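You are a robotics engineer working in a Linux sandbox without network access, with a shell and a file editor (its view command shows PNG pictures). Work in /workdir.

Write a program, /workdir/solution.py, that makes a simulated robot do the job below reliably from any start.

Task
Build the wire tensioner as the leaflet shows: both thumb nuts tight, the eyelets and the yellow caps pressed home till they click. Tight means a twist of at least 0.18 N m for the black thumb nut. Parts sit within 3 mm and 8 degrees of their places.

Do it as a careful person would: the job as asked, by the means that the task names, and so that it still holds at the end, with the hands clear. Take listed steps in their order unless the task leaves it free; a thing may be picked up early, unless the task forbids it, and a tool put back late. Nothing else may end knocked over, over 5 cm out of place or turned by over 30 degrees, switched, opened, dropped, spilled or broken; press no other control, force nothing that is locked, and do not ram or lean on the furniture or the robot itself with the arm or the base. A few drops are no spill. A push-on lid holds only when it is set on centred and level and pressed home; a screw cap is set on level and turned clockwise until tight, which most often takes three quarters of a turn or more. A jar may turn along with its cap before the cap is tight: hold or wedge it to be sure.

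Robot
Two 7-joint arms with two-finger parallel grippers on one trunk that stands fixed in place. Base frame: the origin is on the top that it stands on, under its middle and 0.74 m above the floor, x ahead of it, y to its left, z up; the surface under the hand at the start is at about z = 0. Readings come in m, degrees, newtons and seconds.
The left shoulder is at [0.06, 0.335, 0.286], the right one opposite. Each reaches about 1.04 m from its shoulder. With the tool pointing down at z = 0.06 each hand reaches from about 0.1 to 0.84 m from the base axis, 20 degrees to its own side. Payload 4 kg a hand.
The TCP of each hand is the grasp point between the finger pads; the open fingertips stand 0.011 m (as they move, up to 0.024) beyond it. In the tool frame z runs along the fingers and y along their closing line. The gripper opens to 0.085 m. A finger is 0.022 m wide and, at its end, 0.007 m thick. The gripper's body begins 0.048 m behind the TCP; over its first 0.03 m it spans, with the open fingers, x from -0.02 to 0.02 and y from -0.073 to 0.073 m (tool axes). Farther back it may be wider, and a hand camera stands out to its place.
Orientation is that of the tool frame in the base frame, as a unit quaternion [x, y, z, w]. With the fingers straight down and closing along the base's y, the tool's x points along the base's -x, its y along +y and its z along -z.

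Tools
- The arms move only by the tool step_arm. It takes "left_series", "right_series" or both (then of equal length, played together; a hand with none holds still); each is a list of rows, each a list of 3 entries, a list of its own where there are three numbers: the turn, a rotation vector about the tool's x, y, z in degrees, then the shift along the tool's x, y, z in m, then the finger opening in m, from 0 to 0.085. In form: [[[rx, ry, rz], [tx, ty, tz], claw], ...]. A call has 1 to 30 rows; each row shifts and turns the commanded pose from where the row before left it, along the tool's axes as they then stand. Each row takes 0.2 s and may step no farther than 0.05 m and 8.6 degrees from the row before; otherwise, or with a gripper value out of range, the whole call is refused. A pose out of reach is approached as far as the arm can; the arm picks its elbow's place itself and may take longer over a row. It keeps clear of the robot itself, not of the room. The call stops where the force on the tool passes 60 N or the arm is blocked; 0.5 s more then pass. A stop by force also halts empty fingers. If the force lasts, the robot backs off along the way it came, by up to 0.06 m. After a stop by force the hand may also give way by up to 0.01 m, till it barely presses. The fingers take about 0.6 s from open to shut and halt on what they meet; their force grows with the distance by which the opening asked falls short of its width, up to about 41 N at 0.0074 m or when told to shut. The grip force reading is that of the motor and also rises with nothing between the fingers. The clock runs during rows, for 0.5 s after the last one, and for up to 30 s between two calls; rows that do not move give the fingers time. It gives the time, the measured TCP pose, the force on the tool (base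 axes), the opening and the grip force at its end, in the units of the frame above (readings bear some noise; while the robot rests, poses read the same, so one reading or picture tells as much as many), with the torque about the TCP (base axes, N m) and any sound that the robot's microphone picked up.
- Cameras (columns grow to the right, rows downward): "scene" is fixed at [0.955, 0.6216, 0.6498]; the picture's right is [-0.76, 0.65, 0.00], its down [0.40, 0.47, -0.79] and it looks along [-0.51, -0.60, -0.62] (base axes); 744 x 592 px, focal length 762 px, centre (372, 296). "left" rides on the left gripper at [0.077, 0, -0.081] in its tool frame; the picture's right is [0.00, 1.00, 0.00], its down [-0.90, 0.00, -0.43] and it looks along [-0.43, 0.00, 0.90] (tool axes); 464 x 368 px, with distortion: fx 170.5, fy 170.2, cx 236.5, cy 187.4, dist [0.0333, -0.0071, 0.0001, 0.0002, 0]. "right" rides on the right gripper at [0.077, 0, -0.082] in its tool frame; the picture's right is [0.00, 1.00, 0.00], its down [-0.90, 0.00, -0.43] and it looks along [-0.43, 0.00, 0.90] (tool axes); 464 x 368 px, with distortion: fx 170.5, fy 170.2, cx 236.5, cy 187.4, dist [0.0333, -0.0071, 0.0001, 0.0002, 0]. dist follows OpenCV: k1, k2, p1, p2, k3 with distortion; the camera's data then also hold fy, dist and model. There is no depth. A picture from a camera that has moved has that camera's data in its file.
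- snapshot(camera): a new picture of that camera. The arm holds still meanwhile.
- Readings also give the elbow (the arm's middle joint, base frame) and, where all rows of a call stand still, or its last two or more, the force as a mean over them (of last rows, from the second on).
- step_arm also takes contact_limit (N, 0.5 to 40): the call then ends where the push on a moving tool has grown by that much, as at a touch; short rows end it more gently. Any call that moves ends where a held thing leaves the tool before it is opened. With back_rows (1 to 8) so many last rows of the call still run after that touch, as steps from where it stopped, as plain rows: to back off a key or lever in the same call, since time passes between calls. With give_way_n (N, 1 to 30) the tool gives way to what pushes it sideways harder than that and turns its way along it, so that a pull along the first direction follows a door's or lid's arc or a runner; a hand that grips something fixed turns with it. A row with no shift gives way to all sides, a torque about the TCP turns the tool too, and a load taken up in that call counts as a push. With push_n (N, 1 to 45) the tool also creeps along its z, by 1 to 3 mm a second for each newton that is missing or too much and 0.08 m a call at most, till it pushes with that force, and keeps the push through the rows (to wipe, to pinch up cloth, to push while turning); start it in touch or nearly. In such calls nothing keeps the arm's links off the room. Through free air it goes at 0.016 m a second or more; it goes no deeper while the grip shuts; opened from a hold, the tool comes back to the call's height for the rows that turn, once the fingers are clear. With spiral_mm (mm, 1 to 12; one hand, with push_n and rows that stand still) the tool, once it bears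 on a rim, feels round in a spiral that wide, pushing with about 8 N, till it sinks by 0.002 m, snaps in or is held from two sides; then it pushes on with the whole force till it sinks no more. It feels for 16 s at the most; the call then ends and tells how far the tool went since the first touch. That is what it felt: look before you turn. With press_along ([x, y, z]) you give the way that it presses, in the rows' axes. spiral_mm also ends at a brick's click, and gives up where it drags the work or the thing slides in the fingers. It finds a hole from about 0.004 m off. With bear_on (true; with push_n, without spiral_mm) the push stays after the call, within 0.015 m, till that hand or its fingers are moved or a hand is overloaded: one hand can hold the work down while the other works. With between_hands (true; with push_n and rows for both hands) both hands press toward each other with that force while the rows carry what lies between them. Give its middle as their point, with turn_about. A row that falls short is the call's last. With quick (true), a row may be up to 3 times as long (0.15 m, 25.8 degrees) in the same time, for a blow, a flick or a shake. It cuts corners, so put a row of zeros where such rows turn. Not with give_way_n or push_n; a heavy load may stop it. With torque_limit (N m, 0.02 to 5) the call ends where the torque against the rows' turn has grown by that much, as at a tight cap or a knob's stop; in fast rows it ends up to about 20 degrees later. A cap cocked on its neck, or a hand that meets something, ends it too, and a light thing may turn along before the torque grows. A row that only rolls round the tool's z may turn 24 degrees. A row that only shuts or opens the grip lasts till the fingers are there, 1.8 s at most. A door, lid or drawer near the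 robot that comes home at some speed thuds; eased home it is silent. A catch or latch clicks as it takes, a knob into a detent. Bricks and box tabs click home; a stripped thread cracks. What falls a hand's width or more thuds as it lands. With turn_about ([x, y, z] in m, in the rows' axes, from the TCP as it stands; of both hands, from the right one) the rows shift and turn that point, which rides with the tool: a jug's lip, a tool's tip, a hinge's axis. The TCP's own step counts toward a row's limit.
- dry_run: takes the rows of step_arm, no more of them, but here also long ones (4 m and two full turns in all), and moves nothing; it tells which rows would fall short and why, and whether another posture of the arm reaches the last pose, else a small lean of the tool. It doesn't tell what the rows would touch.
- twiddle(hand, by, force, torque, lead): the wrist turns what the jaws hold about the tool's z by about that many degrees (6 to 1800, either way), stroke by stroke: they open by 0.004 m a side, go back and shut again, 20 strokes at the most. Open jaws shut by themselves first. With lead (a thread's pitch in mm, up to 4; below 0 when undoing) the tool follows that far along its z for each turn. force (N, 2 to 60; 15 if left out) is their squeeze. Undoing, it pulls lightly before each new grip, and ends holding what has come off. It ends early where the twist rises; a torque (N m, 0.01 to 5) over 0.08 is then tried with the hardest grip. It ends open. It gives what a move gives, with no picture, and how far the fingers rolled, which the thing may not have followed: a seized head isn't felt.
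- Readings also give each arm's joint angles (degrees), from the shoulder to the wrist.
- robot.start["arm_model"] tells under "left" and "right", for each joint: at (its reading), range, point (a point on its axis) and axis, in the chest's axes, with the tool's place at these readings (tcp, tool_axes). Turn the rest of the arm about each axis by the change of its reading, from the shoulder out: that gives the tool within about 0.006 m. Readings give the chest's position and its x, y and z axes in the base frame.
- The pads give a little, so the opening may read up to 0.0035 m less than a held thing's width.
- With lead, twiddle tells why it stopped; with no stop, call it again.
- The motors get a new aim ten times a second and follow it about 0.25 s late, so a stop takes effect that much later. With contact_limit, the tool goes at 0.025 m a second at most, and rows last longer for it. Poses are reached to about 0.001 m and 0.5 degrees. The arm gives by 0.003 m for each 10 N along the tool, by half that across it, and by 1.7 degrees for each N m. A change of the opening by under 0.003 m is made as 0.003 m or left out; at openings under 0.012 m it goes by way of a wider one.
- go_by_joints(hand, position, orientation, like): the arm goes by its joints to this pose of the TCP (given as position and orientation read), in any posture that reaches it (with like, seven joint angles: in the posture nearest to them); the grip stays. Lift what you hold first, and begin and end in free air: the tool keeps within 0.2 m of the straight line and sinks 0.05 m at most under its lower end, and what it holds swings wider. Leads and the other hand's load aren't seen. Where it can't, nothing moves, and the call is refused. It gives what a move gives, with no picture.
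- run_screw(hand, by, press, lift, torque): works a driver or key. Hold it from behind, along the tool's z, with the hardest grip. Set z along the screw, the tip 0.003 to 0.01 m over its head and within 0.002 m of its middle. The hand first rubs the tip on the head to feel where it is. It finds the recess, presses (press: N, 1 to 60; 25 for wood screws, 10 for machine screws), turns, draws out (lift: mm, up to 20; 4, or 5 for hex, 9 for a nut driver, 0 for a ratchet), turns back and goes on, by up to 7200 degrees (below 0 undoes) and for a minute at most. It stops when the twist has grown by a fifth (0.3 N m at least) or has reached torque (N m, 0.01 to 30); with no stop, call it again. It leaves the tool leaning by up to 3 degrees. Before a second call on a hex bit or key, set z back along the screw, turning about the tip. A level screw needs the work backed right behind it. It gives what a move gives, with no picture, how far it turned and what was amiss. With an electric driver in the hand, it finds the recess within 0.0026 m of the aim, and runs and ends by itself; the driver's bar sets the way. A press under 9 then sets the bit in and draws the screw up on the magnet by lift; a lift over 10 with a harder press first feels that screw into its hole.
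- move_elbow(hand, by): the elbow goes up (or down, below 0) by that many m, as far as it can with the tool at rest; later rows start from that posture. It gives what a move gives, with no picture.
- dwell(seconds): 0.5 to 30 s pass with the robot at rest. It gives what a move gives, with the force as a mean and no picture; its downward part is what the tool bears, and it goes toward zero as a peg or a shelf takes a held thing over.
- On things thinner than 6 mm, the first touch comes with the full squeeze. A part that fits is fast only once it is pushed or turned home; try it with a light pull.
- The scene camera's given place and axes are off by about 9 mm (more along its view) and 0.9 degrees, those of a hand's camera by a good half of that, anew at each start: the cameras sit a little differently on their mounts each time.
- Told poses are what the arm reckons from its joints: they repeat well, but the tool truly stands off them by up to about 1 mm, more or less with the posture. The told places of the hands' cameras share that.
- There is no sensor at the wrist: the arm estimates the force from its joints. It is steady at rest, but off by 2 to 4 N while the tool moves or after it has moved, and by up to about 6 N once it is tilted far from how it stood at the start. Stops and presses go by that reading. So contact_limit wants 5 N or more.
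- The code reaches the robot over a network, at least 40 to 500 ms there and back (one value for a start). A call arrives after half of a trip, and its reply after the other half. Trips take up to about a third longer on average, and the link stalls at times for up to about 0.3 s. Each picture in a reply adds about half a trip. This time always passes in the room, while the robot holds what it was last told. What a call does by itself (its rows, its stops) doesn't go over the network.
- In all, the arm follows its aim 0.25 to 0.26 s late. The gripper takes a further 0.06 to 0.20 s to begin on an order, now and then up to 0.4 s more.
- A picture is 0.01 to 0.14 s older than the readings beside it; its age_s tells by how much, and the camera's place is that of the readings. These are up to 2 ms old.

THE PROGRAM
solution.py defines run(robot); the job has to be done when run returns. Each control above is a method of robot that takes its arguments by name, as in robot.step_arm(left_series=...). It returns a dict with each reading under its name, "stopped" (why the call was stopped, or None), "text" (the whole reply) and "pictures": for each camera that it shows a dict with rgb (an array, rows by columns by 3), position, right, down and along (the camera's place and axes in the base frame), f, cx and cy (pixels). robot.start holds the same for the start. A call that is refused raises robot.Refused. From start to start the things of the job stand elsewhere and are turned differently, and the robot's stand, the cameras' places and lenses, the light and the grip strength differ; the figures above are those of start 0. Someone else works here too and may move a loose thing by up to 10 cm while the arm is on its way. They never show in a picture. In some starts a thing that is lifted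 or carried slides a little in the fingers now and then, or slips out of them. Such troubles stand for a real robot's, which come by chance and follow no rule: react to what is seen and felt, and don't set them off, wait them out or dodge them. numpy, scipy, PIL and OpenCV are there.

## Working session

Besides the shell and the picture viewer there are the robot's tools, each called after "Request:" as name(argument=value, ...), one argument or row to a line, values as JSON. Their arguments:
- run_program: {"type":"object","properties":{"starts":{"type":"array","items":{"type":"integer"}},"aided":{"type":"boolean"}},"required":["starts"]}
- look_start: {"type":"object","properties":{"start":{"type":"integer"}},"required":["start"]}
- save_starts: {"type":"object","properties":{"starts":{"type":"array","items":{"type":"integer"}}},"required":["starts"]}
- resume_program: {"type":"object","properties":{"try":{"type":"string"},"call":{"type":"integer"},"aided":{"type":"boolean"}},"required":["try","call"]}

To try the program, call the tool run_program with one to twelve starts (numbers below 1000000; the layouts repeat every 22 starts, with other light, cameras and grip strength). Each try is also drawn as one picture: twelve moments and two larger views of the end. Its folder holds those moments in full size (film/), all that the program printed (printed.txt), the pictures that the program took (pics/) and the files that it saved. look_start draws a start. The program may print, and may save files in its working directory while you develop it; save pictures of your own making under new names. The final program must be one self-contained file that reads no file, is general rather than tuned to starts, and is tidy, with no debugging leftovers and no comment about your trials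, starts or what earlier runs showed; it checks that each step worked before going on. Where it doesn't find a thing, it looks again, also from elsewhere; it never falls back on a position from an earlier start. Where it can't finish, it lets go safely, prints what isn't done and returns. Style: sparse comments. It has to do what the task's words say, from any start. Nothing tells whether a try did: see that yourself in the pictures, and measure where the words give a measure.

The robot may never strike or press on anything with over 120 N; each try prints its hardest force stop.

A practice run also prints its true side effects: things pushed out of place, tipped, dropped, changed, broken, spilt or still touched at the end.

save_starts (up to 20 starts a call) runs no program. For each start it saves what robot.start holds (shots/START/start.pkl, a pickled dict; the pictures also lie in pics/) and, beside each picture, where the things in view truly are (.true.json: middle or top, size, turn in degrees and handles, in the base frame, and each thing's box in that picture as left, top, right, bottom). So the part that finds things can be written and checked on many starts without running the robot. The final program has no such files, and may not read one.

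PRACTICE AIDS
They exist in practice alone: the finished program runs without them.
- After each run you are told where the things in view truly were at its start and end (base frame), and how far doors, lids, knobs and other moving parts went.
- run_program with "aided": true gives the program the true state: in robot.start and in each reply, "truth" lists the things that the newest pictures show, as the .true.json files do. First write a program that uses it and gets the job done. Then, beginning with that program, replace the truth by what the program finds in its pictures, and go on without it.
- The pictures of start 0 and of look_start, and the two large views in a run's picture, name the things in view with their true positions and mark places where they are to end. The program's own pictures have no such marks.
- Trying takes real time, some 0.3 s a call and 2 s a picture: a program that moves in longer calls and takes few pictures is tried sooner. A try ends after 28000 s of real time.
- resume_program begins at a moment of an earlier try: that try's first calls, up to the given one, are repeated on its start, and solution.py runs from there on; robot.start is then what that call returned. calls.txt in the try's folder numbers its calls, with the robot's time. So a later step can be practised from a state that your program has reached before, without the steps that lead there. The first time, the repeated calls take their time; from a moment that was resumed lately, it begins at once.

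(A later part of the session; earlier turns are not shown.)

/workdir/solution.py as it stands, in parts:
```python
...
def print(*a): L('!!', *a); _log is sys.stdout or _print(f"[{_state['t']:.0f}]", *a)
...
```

View /workdir/m.png

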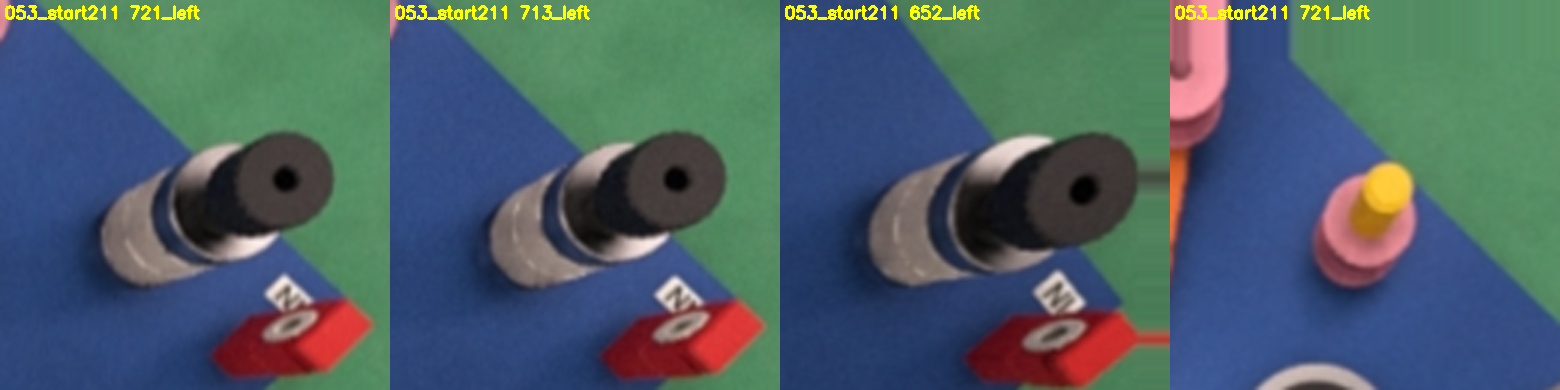

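```bash
cd /workdir; ./build.sh clean; awk 'length>120' solution.py | wc -l; grep -n -i -E "truth|open\(|pickle|imwrite|imread|debug|trial|start [0-9]|TODO|sleep" solution.py; python -m pyflakes solution.py 2>/dev/null; python -c "import solution; print('imports')"; cat src/a_geometry.py
```

```text
0
imports
"""Builds the wire tensioner: finds the plate and the parts with the cameras and fits them in the leaflet's order."""
from collections import Counter
from contextlib import suppress
from copy import copy
from dataclasses import dataclass, field, replace
from itertools import chain as concatenated, islice, product

import cv2
import numpy as np
from numpy.linalg import inv, norm
from scipy.linalg import block_diag
from scipy.ndimage import binary_fill_holes
from scipy.spatial import Delaunay
from scipy.spatial.transform import Rotation

MM = 1e-3
cv2.setNumThreads(1)


class Retry(Exception):
    """An attempt went wrong in a way that a fresh one may mend."""


# ---------------------------------------------------------------- frames and solids

def frame(x=0., y=0., z=0., yaw=0., pitch=0., roll=0.):
    x, y, z, yaw, pitch, roll = np.broadcast_arrays(x, y, z, yaw, pitch, roll)
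    angles = np.stack([yaw, pitch, roll], -1).reshape(-1, 3)
    T = np.tile(np.eye(4), x.shape + (1, 1))
    T[..., :3, :3] = Rotation.from_euler('ZYX', angles, degrees=True).as_matrix().reshape(x.shape + (3, 3))
    T[..., :3, 3] = np.stack([x, y, z], -1)
    return T


def frame_from(position, axes):
    T = frame(*position)
    T[:3, :3] = Rotation.from_matrix(np.transpose(axes)).as_matrix()
    return T


def tool_frame(x, y, z, heading, tilt):
    """Fingers down, camera toward `heading`; a positive `tilt` swings the fingers that way."""
    return frame(x, y, z, heading, -np.asarray(tilt), 180.)


def nudge(twist):
    T = np.eye(4)
    T[:3, :3], T[:3, 3] = cv2.Rodrigues(np.asarray(twist[3:], float))[0], twist[:3]
    return T


def raised(T, dz):
    T = T.copy()
    T[..., 2, 3] += dz
    return T


def carry(T, points):
    return points @ np.swapaxes(T[..., :3, :3], -1, -2) + T[..., None, :3, 3]


def turn(A, B):
    """Rotation vector from A to B in A's axes, in degrees."""
    return Rotation.from_matrix(np.swapaxes(A[..., :3, :3], -1, -2) @ B[..., :3, :3]).as_rotvec(degrees=True)


def gap(A, B):
    return norm(A[..., :3, 3] - B[..., :3, 3], axis=-1)


def between(A, B, share):
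    return A @ nudge(np.r_[(inv(A) @ B)[:3, 3], np.radians(turn(A, B))] * share)


def yaw_of(T):
    return np.degrees(np.arctan2(T[..., 1, 0], T[..., 0, 0]))


def grid(*axes):
    return [a.ravel() for a in np.meshgrid(*axes)]


def block(x, y, length, width, bottom, top):
    """Prisms are (x, y, half length, half width, corner radius, bottom, top); given in mm."""
    return np.array([x, y, length / 2, width / 2, 0, bottom, top]) * MM


def cylinder(x, y, radius, bottom, top):
    return np.array([x, y, 0, 0, radius, bottom, top]) * MM


def distance(prism, points):
    x, y, half_length, half_width, radius, bottom, top = prism.astype(points.dtype)
    a, b = abs(points[..., 0] - x) - half_length, abs(points[..., 1] - y) - half_width
    side = np.sqrt(np.maximum(a, 0) ** 2 + np.maximum(b, 0) ** 2) + np.minimum(np.maximum(a, b), 0) - radius
    end = np.maximum(bottom - points[..., 2], points[..., 2] - top)
    return np.sqrt(np.maximum(side, 0) ** 2 + np.maximum(end, 0) ** 2) + np.minimum(np.maximum(side, end), 0)


def distance_to(solids, points):
    """Distance of each point from the nearest of the solids, each (pose, prisms, margin)."""
    flat = points.reshape(-1, 3).astype(np.float32)
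    nearest = np.ones(len(flat), np.float32)
    for pose, prisms, margin in solids:
        local = np.asfortranarray(carry(inv(pose).astype(np.float32), flat))
        for prism in prisms:
            nearest = np.minimum(nearest, distance(prism, local) - np.float32(margin))
    return nearest.reshape(points.shape[:-1])


def rim(prism, tone, count=32):
    """Samples of a prism's top edge: point, outward normal, height of the side, colour step inward."""
    x, y, half_length, half_width, radius, bottom, top = prism
    if radius:
        angle = np.arange(count) * 2 * np.pi / count
        normals = np.c_[np.cos(angle), np.sin(angle)]
        points = radius * normals
    else:
        points, normals = [], []
        for normal in np.array([(1, 0), (0, 1), (-1, 0), (0, -1)]):
            half = np.array([half_length, half_width])
            along = normal[::-1] * half
            n = max(2, round(count * norm(along) / half.sum() / 2))
            points += [normal * half + along * t for t in np.linspace(-1, 1, n + 2)[1:-1]]
            normals += [normal] * n
    ones = np.ones((len(points), 1))
    return np.c_[np.add(points, (x, y)), top * ones, normals, 0 * ones, (top - bottom) * ones, ones * tone]


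def ring(x, y, radius, height, tone, count=32):
    return rim(cylinder(x, y, radius, height, height), tone, count)


def corners(prisms):
    points = []
    for x, y, half_length, half_width, radius, bottom, top in prisms:
        if radius:
            flat = ring(0, 0, radius / MM, 0, LIGHT, 24)[:, :2]
        else:
            flat = np.transpose(grid([-half_length, half_length], [-half_width, half_width]))
        points += [np.c_[flat + (x, y), np.full(len(flat), z)] for z in (bottom, top)]
    return np.vstack(points)


def silhouette(prisms, tone, count=32):
    edges = []
    for prism in prisms:
        edge = rim(prism, tone, count)
        beside = edge[:, :3] + (edge[:, 3:6] - (0, 0, 1)) * .3 * MM
        edges.append(edge[np.all([distance(other, beside) > 0 for other in prisms], axis=0)])
    return np.vstack(edges)


# ---------------------------------------------------------------- grips

def tip_length(opening):
    """How far the fingertips stand beyond the TCP."""
    return np.sqrt(.057 ** 2 - (opening / 2 - .006) ** 2) - .033


@dataclass
class Grip:
    """The tool's pose in a part's frame, the width between the fingers there, and how the part is put down."""
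    pose: np.ndarray
    width: float
    penalty: float
    rest: np.ndarray = field(default_factory=frame)

    @property
    def opening(self):
        return self.width + 13 * MM


def grips(width, tilts=(0,), headings=(0,), x=0., floor=1.7, penalty=0.):
    """Grips round the upright line through `x`, the pads' lowest corner at `floor`; given in mm."""
    found = []
    for heading, tilt in zip(*grid(headings, tilts)):
        sine, cosine = np.sin(np.radians(tilt)), np.cos(np.radians(tilt))
        ahead, height = 13 * MM * sine * cosine, (floor + 11 * abs(sine)) * MM
        tips = frame(x * MM, yaw=heading) @ tool_frame(ahead, 0, height, 0, tilt)
        found.append(Grip(tips @ frame(z=-tip_length(width * MM)), width * MM, penalty + (tilt / 50) ** 2))
    return found


def pushes(top):
    """Shut fingertips flat on a part's top, or, where the hand has to lean, their lowest edge on its middle."""
    leaning = [grips(1, [tilt], x=x, floor=top, penalty=10.)[0] for tilt, x in ((-20, -6.2), (20, 6.2), (35, 2.9))]
    return grips(1, floor=top) + leaning


def fingertips():
    """Tool poses, upright or leaning any way, with the lowest edge of the shut fingertips at the origin."""
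    heading, tilt, roll = grid(np.arange(0, 360, 15), (0, -20, 20, -35, 35, -45), (0, -30, 30, -50, 50))
    hands = tool_frame(0, 0, 0, heading, tilt) @ frame(roll=roll)
    return hands @ frame(*(np.sign(hands[:, 2, :2].round(3)) * (10 * MM, 6 * MM)).T, -tip_length(0))


def righting_grips(kind, pose):
    """Grips on a part that lies askew. Turning the hand about their closing line stands it up, or nearly;
    where that can't be done at once, it is first put down on its side in a free place."""
    leans, topples_at = np.arange(-100, 101, 10), min(10 + 12 * kind.width * MM / kind.height, 45)
    leans = leans[(abs(leans) < topples_at) | (abs(leans) >= 80) & (pose[2, 2] < .3)]
    tilt, depth, side, lean = grid(range(-180, 180, 10), (-2, 0, 2, 4, 7), range(-12, 13, 3), leans)
    tips, hull = tool_frame(0, 0, 0, 0, tilt) @ frame(side * MM, 0, depth * MM), corners(kind.prisms)
    upward = np.degrees(np.arctan2(pose[2, 1], pose[2, 0]))
    pinches = [(frame(x * MM, 0, (bottom + top) / 2 * MM, heading + upward * kind.is_round), top - bottom, width, 0)
               for x, bottom, top, heading, width in kind.pinches]
    if abs(pose[2, 2]) < .5:
        yaw = upward if kind.is_round else 90 * round(upward / 90)
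        by_faces = frame(z=kind.height / 2, yaw=yaw, pitch=90) @ frame(yaw=90)
        pinches.append((by_faces, kind.width, kind.height / MM, 9))
    found = {}
    for (n, (pinch, length, width, dislike)), back in product(enumerate(pinches), (0, 180)):
        pinch = pinch @ frame(yaw=back)
        line = carry(inv(tips), np.linspace(-.5, .5, 15)[:, None] * (0, 0, length * MM)) / MM
        held = ((abs(line[..., 0]) < 11) & (line[..., 2] < 0)).mean(1)
        rests = frame(yaw=yaw_of(pinch), pitch=lean) @ frame_from((0, 0, 0), pinch[:3, :3])
        rests = raised(rests, -carry(rests, hull)[..., 2].min(1))
        taken, put = pose @ pinch @ tips, rests @ pinch @ tips
        spare = taken[:, 2, 3] - 11 * MM * abs(taken[:, 2, 0]) - carry(pose, hull)[:, 2].min()
        hover = np.maximum(1.7 * MM - put[:, 2, 3] + 11 * MM * abs(put[:, 2, 0]), 0)
        able = ((held * length > 4.5) & (spare > 1.5 * MM) & (hover < 5 * MM) & (taken[:, 2, 2] < -.55)
                & (put[:, 2, 2] < -.55) & (put[:, 2, 0] > -.55))
        penalty = (dislike + 3 * (1 - held) + np.minimum((lean / 20) ** 2, 8 + abs(abs(lean) - 90) / 10)
                   + hover / MM / 2 + 1.5 * put[:, 2, 0] ** 2 + 6 * taken[:, 2, 1] ** 2)
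        for i in sorted(np.flatnonzero(able), key=lambda i: -penalty[i]):
            tool = pinch @ tips[i] @ frame(z=-tip_length(width * MM))
            found[n, back, tilt[i], depth[i]] = Grip(tool, width * MM, penalty[i], raised(rests[i], hover[i]))
    return list(found.values())


# ---------------------------------------------------------------- the parts (mm), each lying on z = 0

ON_GROUND, LIGHT, STEEL, DARK = (1, -.7, -.3), (1, 0, 0), (1, -.4, -.2), (-.7, -.3, 0)
BLUE_ON_GREEN, WHITE_ON_BLUE, WHITE_ON_RED = (0, -1, 1), (.6, .4, 0), (0, .5, .5)
TILTS = (-30, -15, 0, 15, 25, 35, 45, 55)


@dataclass
class Kind:
    """`turns` leave the part looking the same; it is fitted in a `fitting` grip and may be moved in a `moving` one.
    To tell how it lies: the `body` that shows its colour, and dark or steel `marks` (x, z, the side they face).
    `pinches` (x, bottom, top, heading, width) are upright lines across which it can be held however it lies."""
    colour: str
    length: float
    width: float
    prisms: list
    outline: np.ndarray
    turns: np.ndarray
    fitting: list
    moving: list
    body: list
    marks: list
    pinches: list
    reversible: bool

    @property
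    def height(self):
        return self.prisms[0][6]

    @property
    def is_round(self):
        return self.length == self.width


def bore(x, top):
    return [(x, 0, -1), (x, top, 1)]


def round_kind(colour, diameter, height, tone, floor=1.7, hub=0):
    prisms = [cylinder(0, 0, diameter / 2, hub, height)] + [cylinder(0, 0, 7, 0, hub)] * bool(hub)
    moving = grips(diameter, TILTS, floor=floor) + grips(diameter, headings=(0, 180), x=6.5, floor=floor, penalty=1.)
    outline, turns = ring(0, 0, diameter / 2, height, tone), frame(yaw=np.arange(0, 360, 15))
    return Kind(colour, diameter, diameter, prisms, outline, turns, grips(diameter, floor=floor), moving,
                prisms, bore(0, height), [(0, hub, height, 0, diameter)], not hub)


def eyelet_kind():
    prisms = [block(-4, 0, 32, 22, .5, 12.5), block(16, 0, 8, 11, 4, 9)]
    outline = np.vstack([silhouette(prisms[:1], ON_GROUND), silhouette(prisms, ON_GROUND, 10)[-6:],
                         ring(-10, 0, 7, 13, WHITE_ON_RED, 16)])
    # The fingers point toward the tongue, so that a quarter turn brings it down with the hand still above the plate.
    fitting = (grips(22, (45, 50, 55, 58), x=-4, penalty=-1.) + grips(22, (-30, -35, -40), [180], x=-6))
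    moving = (grips(22, TILTS, (0, 180), x=-4) + grips(40, TILTS, (90, 270), penalty=.5)
              + grips(22, (0, 15), (0, 180), x=-4, floor=9, penalty=2.5))
    marks, pinches = bore(-14.5, 13) + bore(-5.5, 13) + [(18, 6.5, 0)], [(-4, 0, 13, 0, 22), (0, 3, 10, 90, 40)]
    return Kind('red', 32, 22, prisms, outline, frame(z=np.array([0, 13 * MM]), roll=[0, 180]), fitting, moving,
                prisms[:1], marks, pinches, True)


def lever_kind():
    body = [block(1, 0, 85, 16, 0, 8), cylinder(-41.5, 0, 10, 0, 10), cylinder(LEVER_PIN, 0, 8, 0, 11)]
    outline = np.vstack([silhouette(body, ON_GROUND, 28), ring(-41.5, 0, 3.5, 10, DARK, 12),
                         ring(-11.5, 0, 3.2, 8, DARK, 12)])
    moving = [grip for x in (-17, 0, 20) for grip in grips(16, TILTS, (0, 180), x=x, penalty=abs(x) / 100)]
    moving += grips(6, TILTS, range(0, 360, 30), x=LEVER_PIN, floor=13.5, penalty=2.)
    marks = bore(-41.5, 10) + bore(-11.5, 8) + [(LEVER_PIN, z, 0) for z in (20, 28)]
    pinches = [(x, 0, 8, 0, 16) for x in (-17, 0, 20)] + [(LEVER_PIN, 19, 32, 90, 6)]
    return Kind('orange', 103, 16, body + [cylinder(LEVER_PIN, 0, 3, 0, 32)], outline, frame()[None],
                grips(16, headings=(0, 180), x=-18), moving, body, marks, pinches, False)


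LEVER_PIN, THREAD_PITCH = 43.5, 1.
KINDS = {
    'eyelet': eyelet_kind(),
    'disc': replace(round_kind('plain', 36, 8, STEEL), body=[cylinder(0, 0, 18, 7, 8)]),
    'pad': round_kind('plain', 36, 10, LIGHT, floor=2.5),
    'wheel': round_kind('plain', 56, 16, LIGHT),
    'nut': round_kind('plain', 26, 16, ON_GROUND, hub=7),
    'lever': lever_kind(),
    'pulley': round_kind('pink', 32, 12, LIGHT),
    'cap': replace(round_kind('yellow', 16, 14, LIGHT), marks=[(0, 0, -1)], reversible=False),
}
LOOKALIKE, CLICKING = ('disc', 'pad'), ('eyelet', 'cap')

PLATE_TOP = 12 * MM
POST_A, POST_B, POST_C, PIVOT, STOP_PIN = (-75, -35), (-12, 30), (30, -42), (62, 45), (79.2, 20.4)
PLATE = [block(0, 0, 300, 150, 0, 12), cylinder(*POST_A, 3, 0, 58.5), cylinder(*POST_B, 5, 0, 38.5),
         cylinder(*POST_C, 3, 0, 34), cylinder(*PIVOT, 3, 0, 30), cylinder(*STOP_PIN, 2.5, 0, 20)]
LABELS = [block(-95, 58, 85, 14.3, 12, 12), block(-132, -60, 16.3, 10.6, 12, 12), block(108, 66, 22.6, 10.6, 12, 12)]
PLATE_OUTLINE = np.vstack([rim(PLATE[0], BLUE_ON_GREEN, 120)]
                          + [rim(label, WHITE_ON_BLUE, n) for label, n in zip(LABELS, (36, 12, 12))])

LEAFLET_WIDTH, LEAFLET_DEPTH, LEAFLET_FACE, LEAFLET_SLOPE = 420, 193, 323, 55


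@dataclass(eq=False)
class Step:
    """`seat` is the part's final pose on the plate or the lever; it meets its post `entry` above that
    and comes to rest `rest` above it, before it is pressed or screwed home."""
    name: str
    kind: str
    seat: np.ndarray
    entry: float
    rest: float = 0.
    on_lever: bool = False


def on_post(name, kind, post, bottom, tip, rest=0., on_lever=False):
    return Step(name, kind, frame(post[0] * MM, post[1] * MM, bottom * MM), (tip - bottom) * MM, rest * MM, on_lever)


def in_slot(name, x, y):
    return Step(name, 'eyelet', frame((x - 6.5) * MM, y * MM, 23 * MM, pitch=90), 9 * MM, 4 * MM)


LEVER_SEAT = frame(PIVOT[0] * MM, PIVOT[1] * MM, PLATE_TOP, -55) @ frame(41.5 * MM)
STEPS = [
    in_slot('eyelet in the IN slot', -132, -35),
    in_slot('eyelet in the OUT slot', 132, 50),
    on_post('lower steel disc', 'disc', POST_A, 14, 58.5),
    on_post('lower pad', 'pad', POST_A, 22, 58.5),
    on_post('upper pad', 'pad', POST_A, 32, 58.5),
    on_post('upper steel disc', 'disc', POST_A, 42, 58.5),
    on_post('tension wheel', 'wheel', POST_B, 14, 38.5),
    on_post('thumb nut over the discs', 'nut', POST_A, 50, 58.5, 6),
    on_post('thumb nut over the wheel', 'nut', POST_B, 30, 38.5, 6),
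    Step('dancer arm', 'lever', LEVER_SEAT, 18 * MM),
    on_post('pulley on the plate', 'pulley', POST_C, 14, 34),
    on_post('pulley on the dancer arm', 'pulley', (LEVER_PIN, 0), 11, 32, on_lever=True),
    on_post('cap over the plate pulley', 'cap', POST_C, 26, 34, 1.6),
    on_post('cap on the pivot', 'cap', PIVOT, 22, 30, 1.6),
    on_post('cap on the dancer arm', 'cap', (LEVER_PIN, 0), 23, 32, 1.6, on_lever=True),
]
```

```bash
cd /workdir; sed -n 300,496p src/e_job.py
```

```text
            pixels = arm.first_view.project(middle[None], poses @ arm.camera)[:, 0]
            effort = self.pilot.effort(arm, poses[None], arm.claw) + 20 * away + hidden + self.pilot.is_parked(arm)
            effort[~arm.first_view.shows(pixels, 70) | (pixels[:, 1] > 180)] = np.inf
            options.append((np.sort(effort)[:60].clip(0, 20).sum(), arm, poses, effort))
        _, arm, poses, effort = min(options, key=lambda option: option[0])
        for _ in range(5):
            best = np.argmin(effort + norm(turn(arm.pose, poses), axis=1) / 90)
            if len(views) == 3 or np.isinf(effort[best]):
                break
            effort += 8 * np.maximum(np.cos(np.radians(bearing - bearing[best])) + .2, 0)
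            with suppress(Retry):
                self.pilot.travel(arm, poses[best])
                views.append(self.look(arm))
        return views

    def locate_plate(self, arm, play):
        """Finds the plate exactly, and on it how the hand's camera sits."""
        views = self.views_of_plate(arm, self.bench.plate)
        rough = find_plate(views) if views else None
        if rough is None:
            raise Retry('the plate is not to be seen')
        tries = [fit(views, PLATE_OUTLINE, rough @ frame(yaw=yaw), (12, 8, 5, 3, 2, 1.5, 1.5), play=play)
                 for yaw in (0, 180)]
        plate, support, mount = max(tries, key=lambda result: result[1])
        if support < .4:
            raise Retry('the plate is not to be made out')
        self.bench.plate, self.plate_moved, arm.mount = plate, False, mount
        for view in views:
            view.remount(mount)
            self.bench.note(view, arm.held_in(view))
        return views

    def follow_plate(self, arm):
        """A picture for work on the plate, which is measured anew in it."""
        view, bench = self.look(arm), self.bench
        beside_hand = shrunk(view.image.max(2) > 70, 5) | shrunk(view.ground, 3)
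        outline = PLATE_OUTLINE[view.read(beside_hand, carry(bench.plate, PLATE_OUTLINE[:, :3]))[0]]
        rough = fit([view], outline, bench.plate, (12, 6, 3))[0]
        plate, support, mount = fit([view], outline, rough, (2, 1.5), play=.25)
        if self.plate_moved or support < .35:
            self.plate_moved = True
            raise Retry('the plate is not where it was')
        bench.plate = plate
        view.remount(mount)
        if any(step.kind == 'lever' for step in bench.fitted):
            lever, support = fit([view], KINDS['lever'].outline, plate @ LEVER_SEAT, (3, 2, 1.5))
            bench.lever = inv(plate) @ lever if support > .3 else bench.lever
        return view

    def find_plate_again(self, arm):
        try:
            self.locate_plate(arm, play=.25)
        except Retry:
            rough = find_plate([self.scene()])
            self.bench.plate = self.bench.plate if rough is None else rough
            raise

    def miss(self, place):
        """Notes where a part was last, so that a fresh search begins there."""
        self.lost_at, self.searched = place, None

    def examine(self, thing, name):
        """Finds out from close by whether a thing is a part of this kind, and how it lies."""
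        bench, kind = self.bench, KINDS[name]
        views = self.views_round(thing, kind.length * MM) if thing.doubt < 4 else []
        pose, support = lie_of(views, name, thing.middle, bench.above_ground) if views else (None, 0)
        thing.askew = False
        if support > (.42 if kind.colour == 'plain' else .2):
            ground = bench.ground_at(pose[:3, 3])
            thing.askew = bool(thing.doubt or pose[2, 2] < .98 or abs(pose[2, 3] - ground) > 3.5 * MM)
            thing.pose = pose if thing.askew else frame(*pose[:2, 3], ground, 0 if kind.is_round else yaw_of(pose))
            thing.kind, thing.colour, thing.prisms = name, kind.colour, kind.prisms
            thing.seen_from, thing.support = .1, 1.
            bench.things = [other for other in bench.things if other is not thing and (
                other.checked or distance_to([thing.solid], other.middle) > 12 * MM)] + [thing]
        elif views or thing.doubt:
            thing.kind = None
        thing.checked = True

    def take_stock(self, name, enough):
        """Examines what may be parts of this kind till there are enough; returns how many there are."""
        def count():
            return sum(thing.checked for thing in self.bench.of_kind(name))

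        kind, origin = KINDS[name], self.bench.plate if self.lost_at is None else self.lost_at
        for _ in range(4):
            suspects = [thing for thing in self.bench.things if not thing.checked and thing.kind in (None, name)
                        and thing.colour == kind.colour and thing.prisms[0][2:4].max() < (.7 * kind.length + 12) * MM]
            if suspects and count() < enough:
                self.examine(min(suspects, key=lambda thing: gap(thing.pose, origin) + (not thing.kind)), name)
        return count()

    def search(self, name, known):
        bench = self.bench
        self.searched = bench.sought = name
        bench.unseen[:] = 1
        focus, spread = (bench.plate, .45) if self.lost_at is None else (self.lost_at, .1)
        self.survey(lambda _: self.take_stock(name, known + 1) > known, focus[:3, 3] * (1, 1, 0), spread)
        bench.sought = None
        bench.things = [thing for thing in bench.things if thing.kind and thing.checked or not thing.is_raised]

    def get_bearings(self):
        bench = self.bench
        views = [self.scene()] + [arm.first_view for arm in self.arms]
        bench.leaflet = find_leaflet(views)
        self.pilot.choose_parking()
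        for arm in self.arms:
            arm.unwind()
            arm.lift_elbow()
        views += self.survey(lambda more: find_plate(views + more) is not None, (.4, 0, 0))
        bench.plate = find_plate(views)
        if bench.plate is None:
            raise Retry('the plate is not to be seen')
        for arm in self.arms:
            views += self.locate_plate(arm, play=1.)
            arm.first_view.remount(arm.mount)
        leaflet = find_leaflet(views)
        bench.leaflet = bench.leaflet if leaflet is None else leaflet
        self.pilot.choose_parking()
        self.survey(lambda _: all(len(bench.of_kind(kind)) >= bench.wanted(kind) for kind in KINDS), bench.plate[:3, 3])
        bench.footholds += [thing.pose[:2, 3] for thing in bench.things if thing.kind] + [bench.plate[:2, 3]]
        for thing in bench.things:
            thing.checked = bool(thing.kind)

    # ---- taking and putting down

    def seat_efforts(self, arm, step, choices):
        seats = self.bench.seat(step) @ KINDS[step.kind].turns
        return self.pilot.grip_efforts(arm, seats, choices, step) + max(self.tries[arm, step] - 1, 0)

    def picks(self, step):
        """The easiest ways to take each part to the seat, or else to a place from which that is easy."""
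        bench, kind = self.bench, KINDS[step.kind]
        onward = {arm: self.seat_efforts(arm, step, kind.fitting).min(1) + [grip.penalty for grip in kind.fitting]
                  for arm in self.arms}
        detour = 2.5 + min(efforts.min() for efforts in onward.values())
        for thing in bench.of_kind(step.kind):
            ways = [(False, kind.moving, kind.turns)] + [(True, kind.fitting, kind.turns)] * int(bench.lies_free(thing))
            if thing.askew:
                flips = frame(z=np.array([0, kind.prisms[0][5:].sum()]), roll=[0, 180])[:1 + kind.reversible]
                ways = [(False, righting_grips(kind, thing.pose @ flip), flip[None]) for flip in flips]
            for (direct, choices, turns), arm in product(ways, self.arms):
                if not choices or not thing.checked:
                    continue
                efforts = self.pilot.grip_efforts(arm, thing.pose @ turns, choices, target=thing)
                efforts += (onward[arm] if direct else np.array([detour + grip.penalty for grip in choices]))[:, None]
                i, j = np.unravel_index(efforts.argmin(), efforts.shape)
                urgent = thing.is_raised or thing.askew
                effort = efforts[i, j] + .4 * self.pilot.is_parked(arm) + thing.doubt - 6 * urgent
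                if np.isfinite(effort):
                    yield Pick(arm, thing, choices[i], turns[j], direct, effort)

    def choose_pick(self, step):
        bench = self.bench
        known = self.take_stock(step.kind, bench.wanted(step.kind))
        if known < (1 if self.searched == step.kind else bench.wanted(step.kind)):
            self.search(step.kind, known)
        must_drag = self.balks % 3 == 2
        for bench.slack in SLACKS[:1] if must_drag else SLACKS:
            picks = list(self.picks(step))
            if picks:
                return min(picks, key=lambda pick: pick.effort)
        parts = [thing for thing in bench.of_kind(step.kind) if thing.checked]
        self.balks += 1
        if parts and must_drag:
            self.drag(parts[0])
        else:
            bench.things = [thing for thing in bench.things if thing not in parts and (
                thing.kind and bench.wanted(thing.kind)
                or parts and min(gap(thing.pose, part.pose) for part in parts) > .12)]
            self.plate_moved = True
        raise Retry(f'found no {step.kind} that can be taken and fitted')

    def drags(self, thing):
        """The easiest arm and tool pose for each stroke on a part that can be done."""
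        bench, hands = self.bench, fingertips()
        for bench.slack in (SLACKS[0], SLACKS[-1]):
            for on_top, places, way in bench.strokes(thing):
                touch = np.concatenate([frame(*place) @ hands for place in places])
                above = np.stack([approach(touch)[0], raised(touch, 25 * MM), raised(touch, 3 * MM * on_top)])
                along = np.stack([frame(*share * way) @ touch for share in (0, .25, .5, .75, 1)])
                dislike = 15 * norm(touch[:, 2, :2], axis=1) + np.arange(len(touch)) // len(hands) / 2
                efforts = np.array([self.pilot.effort(arm, above, 0., thing) + dislike for arm in self.arms])
                for arm, effort in zip(self.arms, efforts):
                    able = np.isfinite(effort)
                    if able.any():
                        effort[able] += self.pilot.effort(arm, along[:, able], 0.) / 2
                if np.isfinite(efforts.min()):
                    i, j = np.unravel_index(efforts.argmin(), efforts.shape)
                    yield self.arms[i], touch[j], frame(*way), on_top

    def drag(self, thing):
        """Slides a part that is hemmed in toward the open with the shut fingertips, each time by another stroke."""
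        self.bench.things.remove(thing)
        self.miss(thing.pose)
        options = list(islice(self.drags(thing), 1 + (self.balks - 1) // 3 % 3))
        if not options:
```

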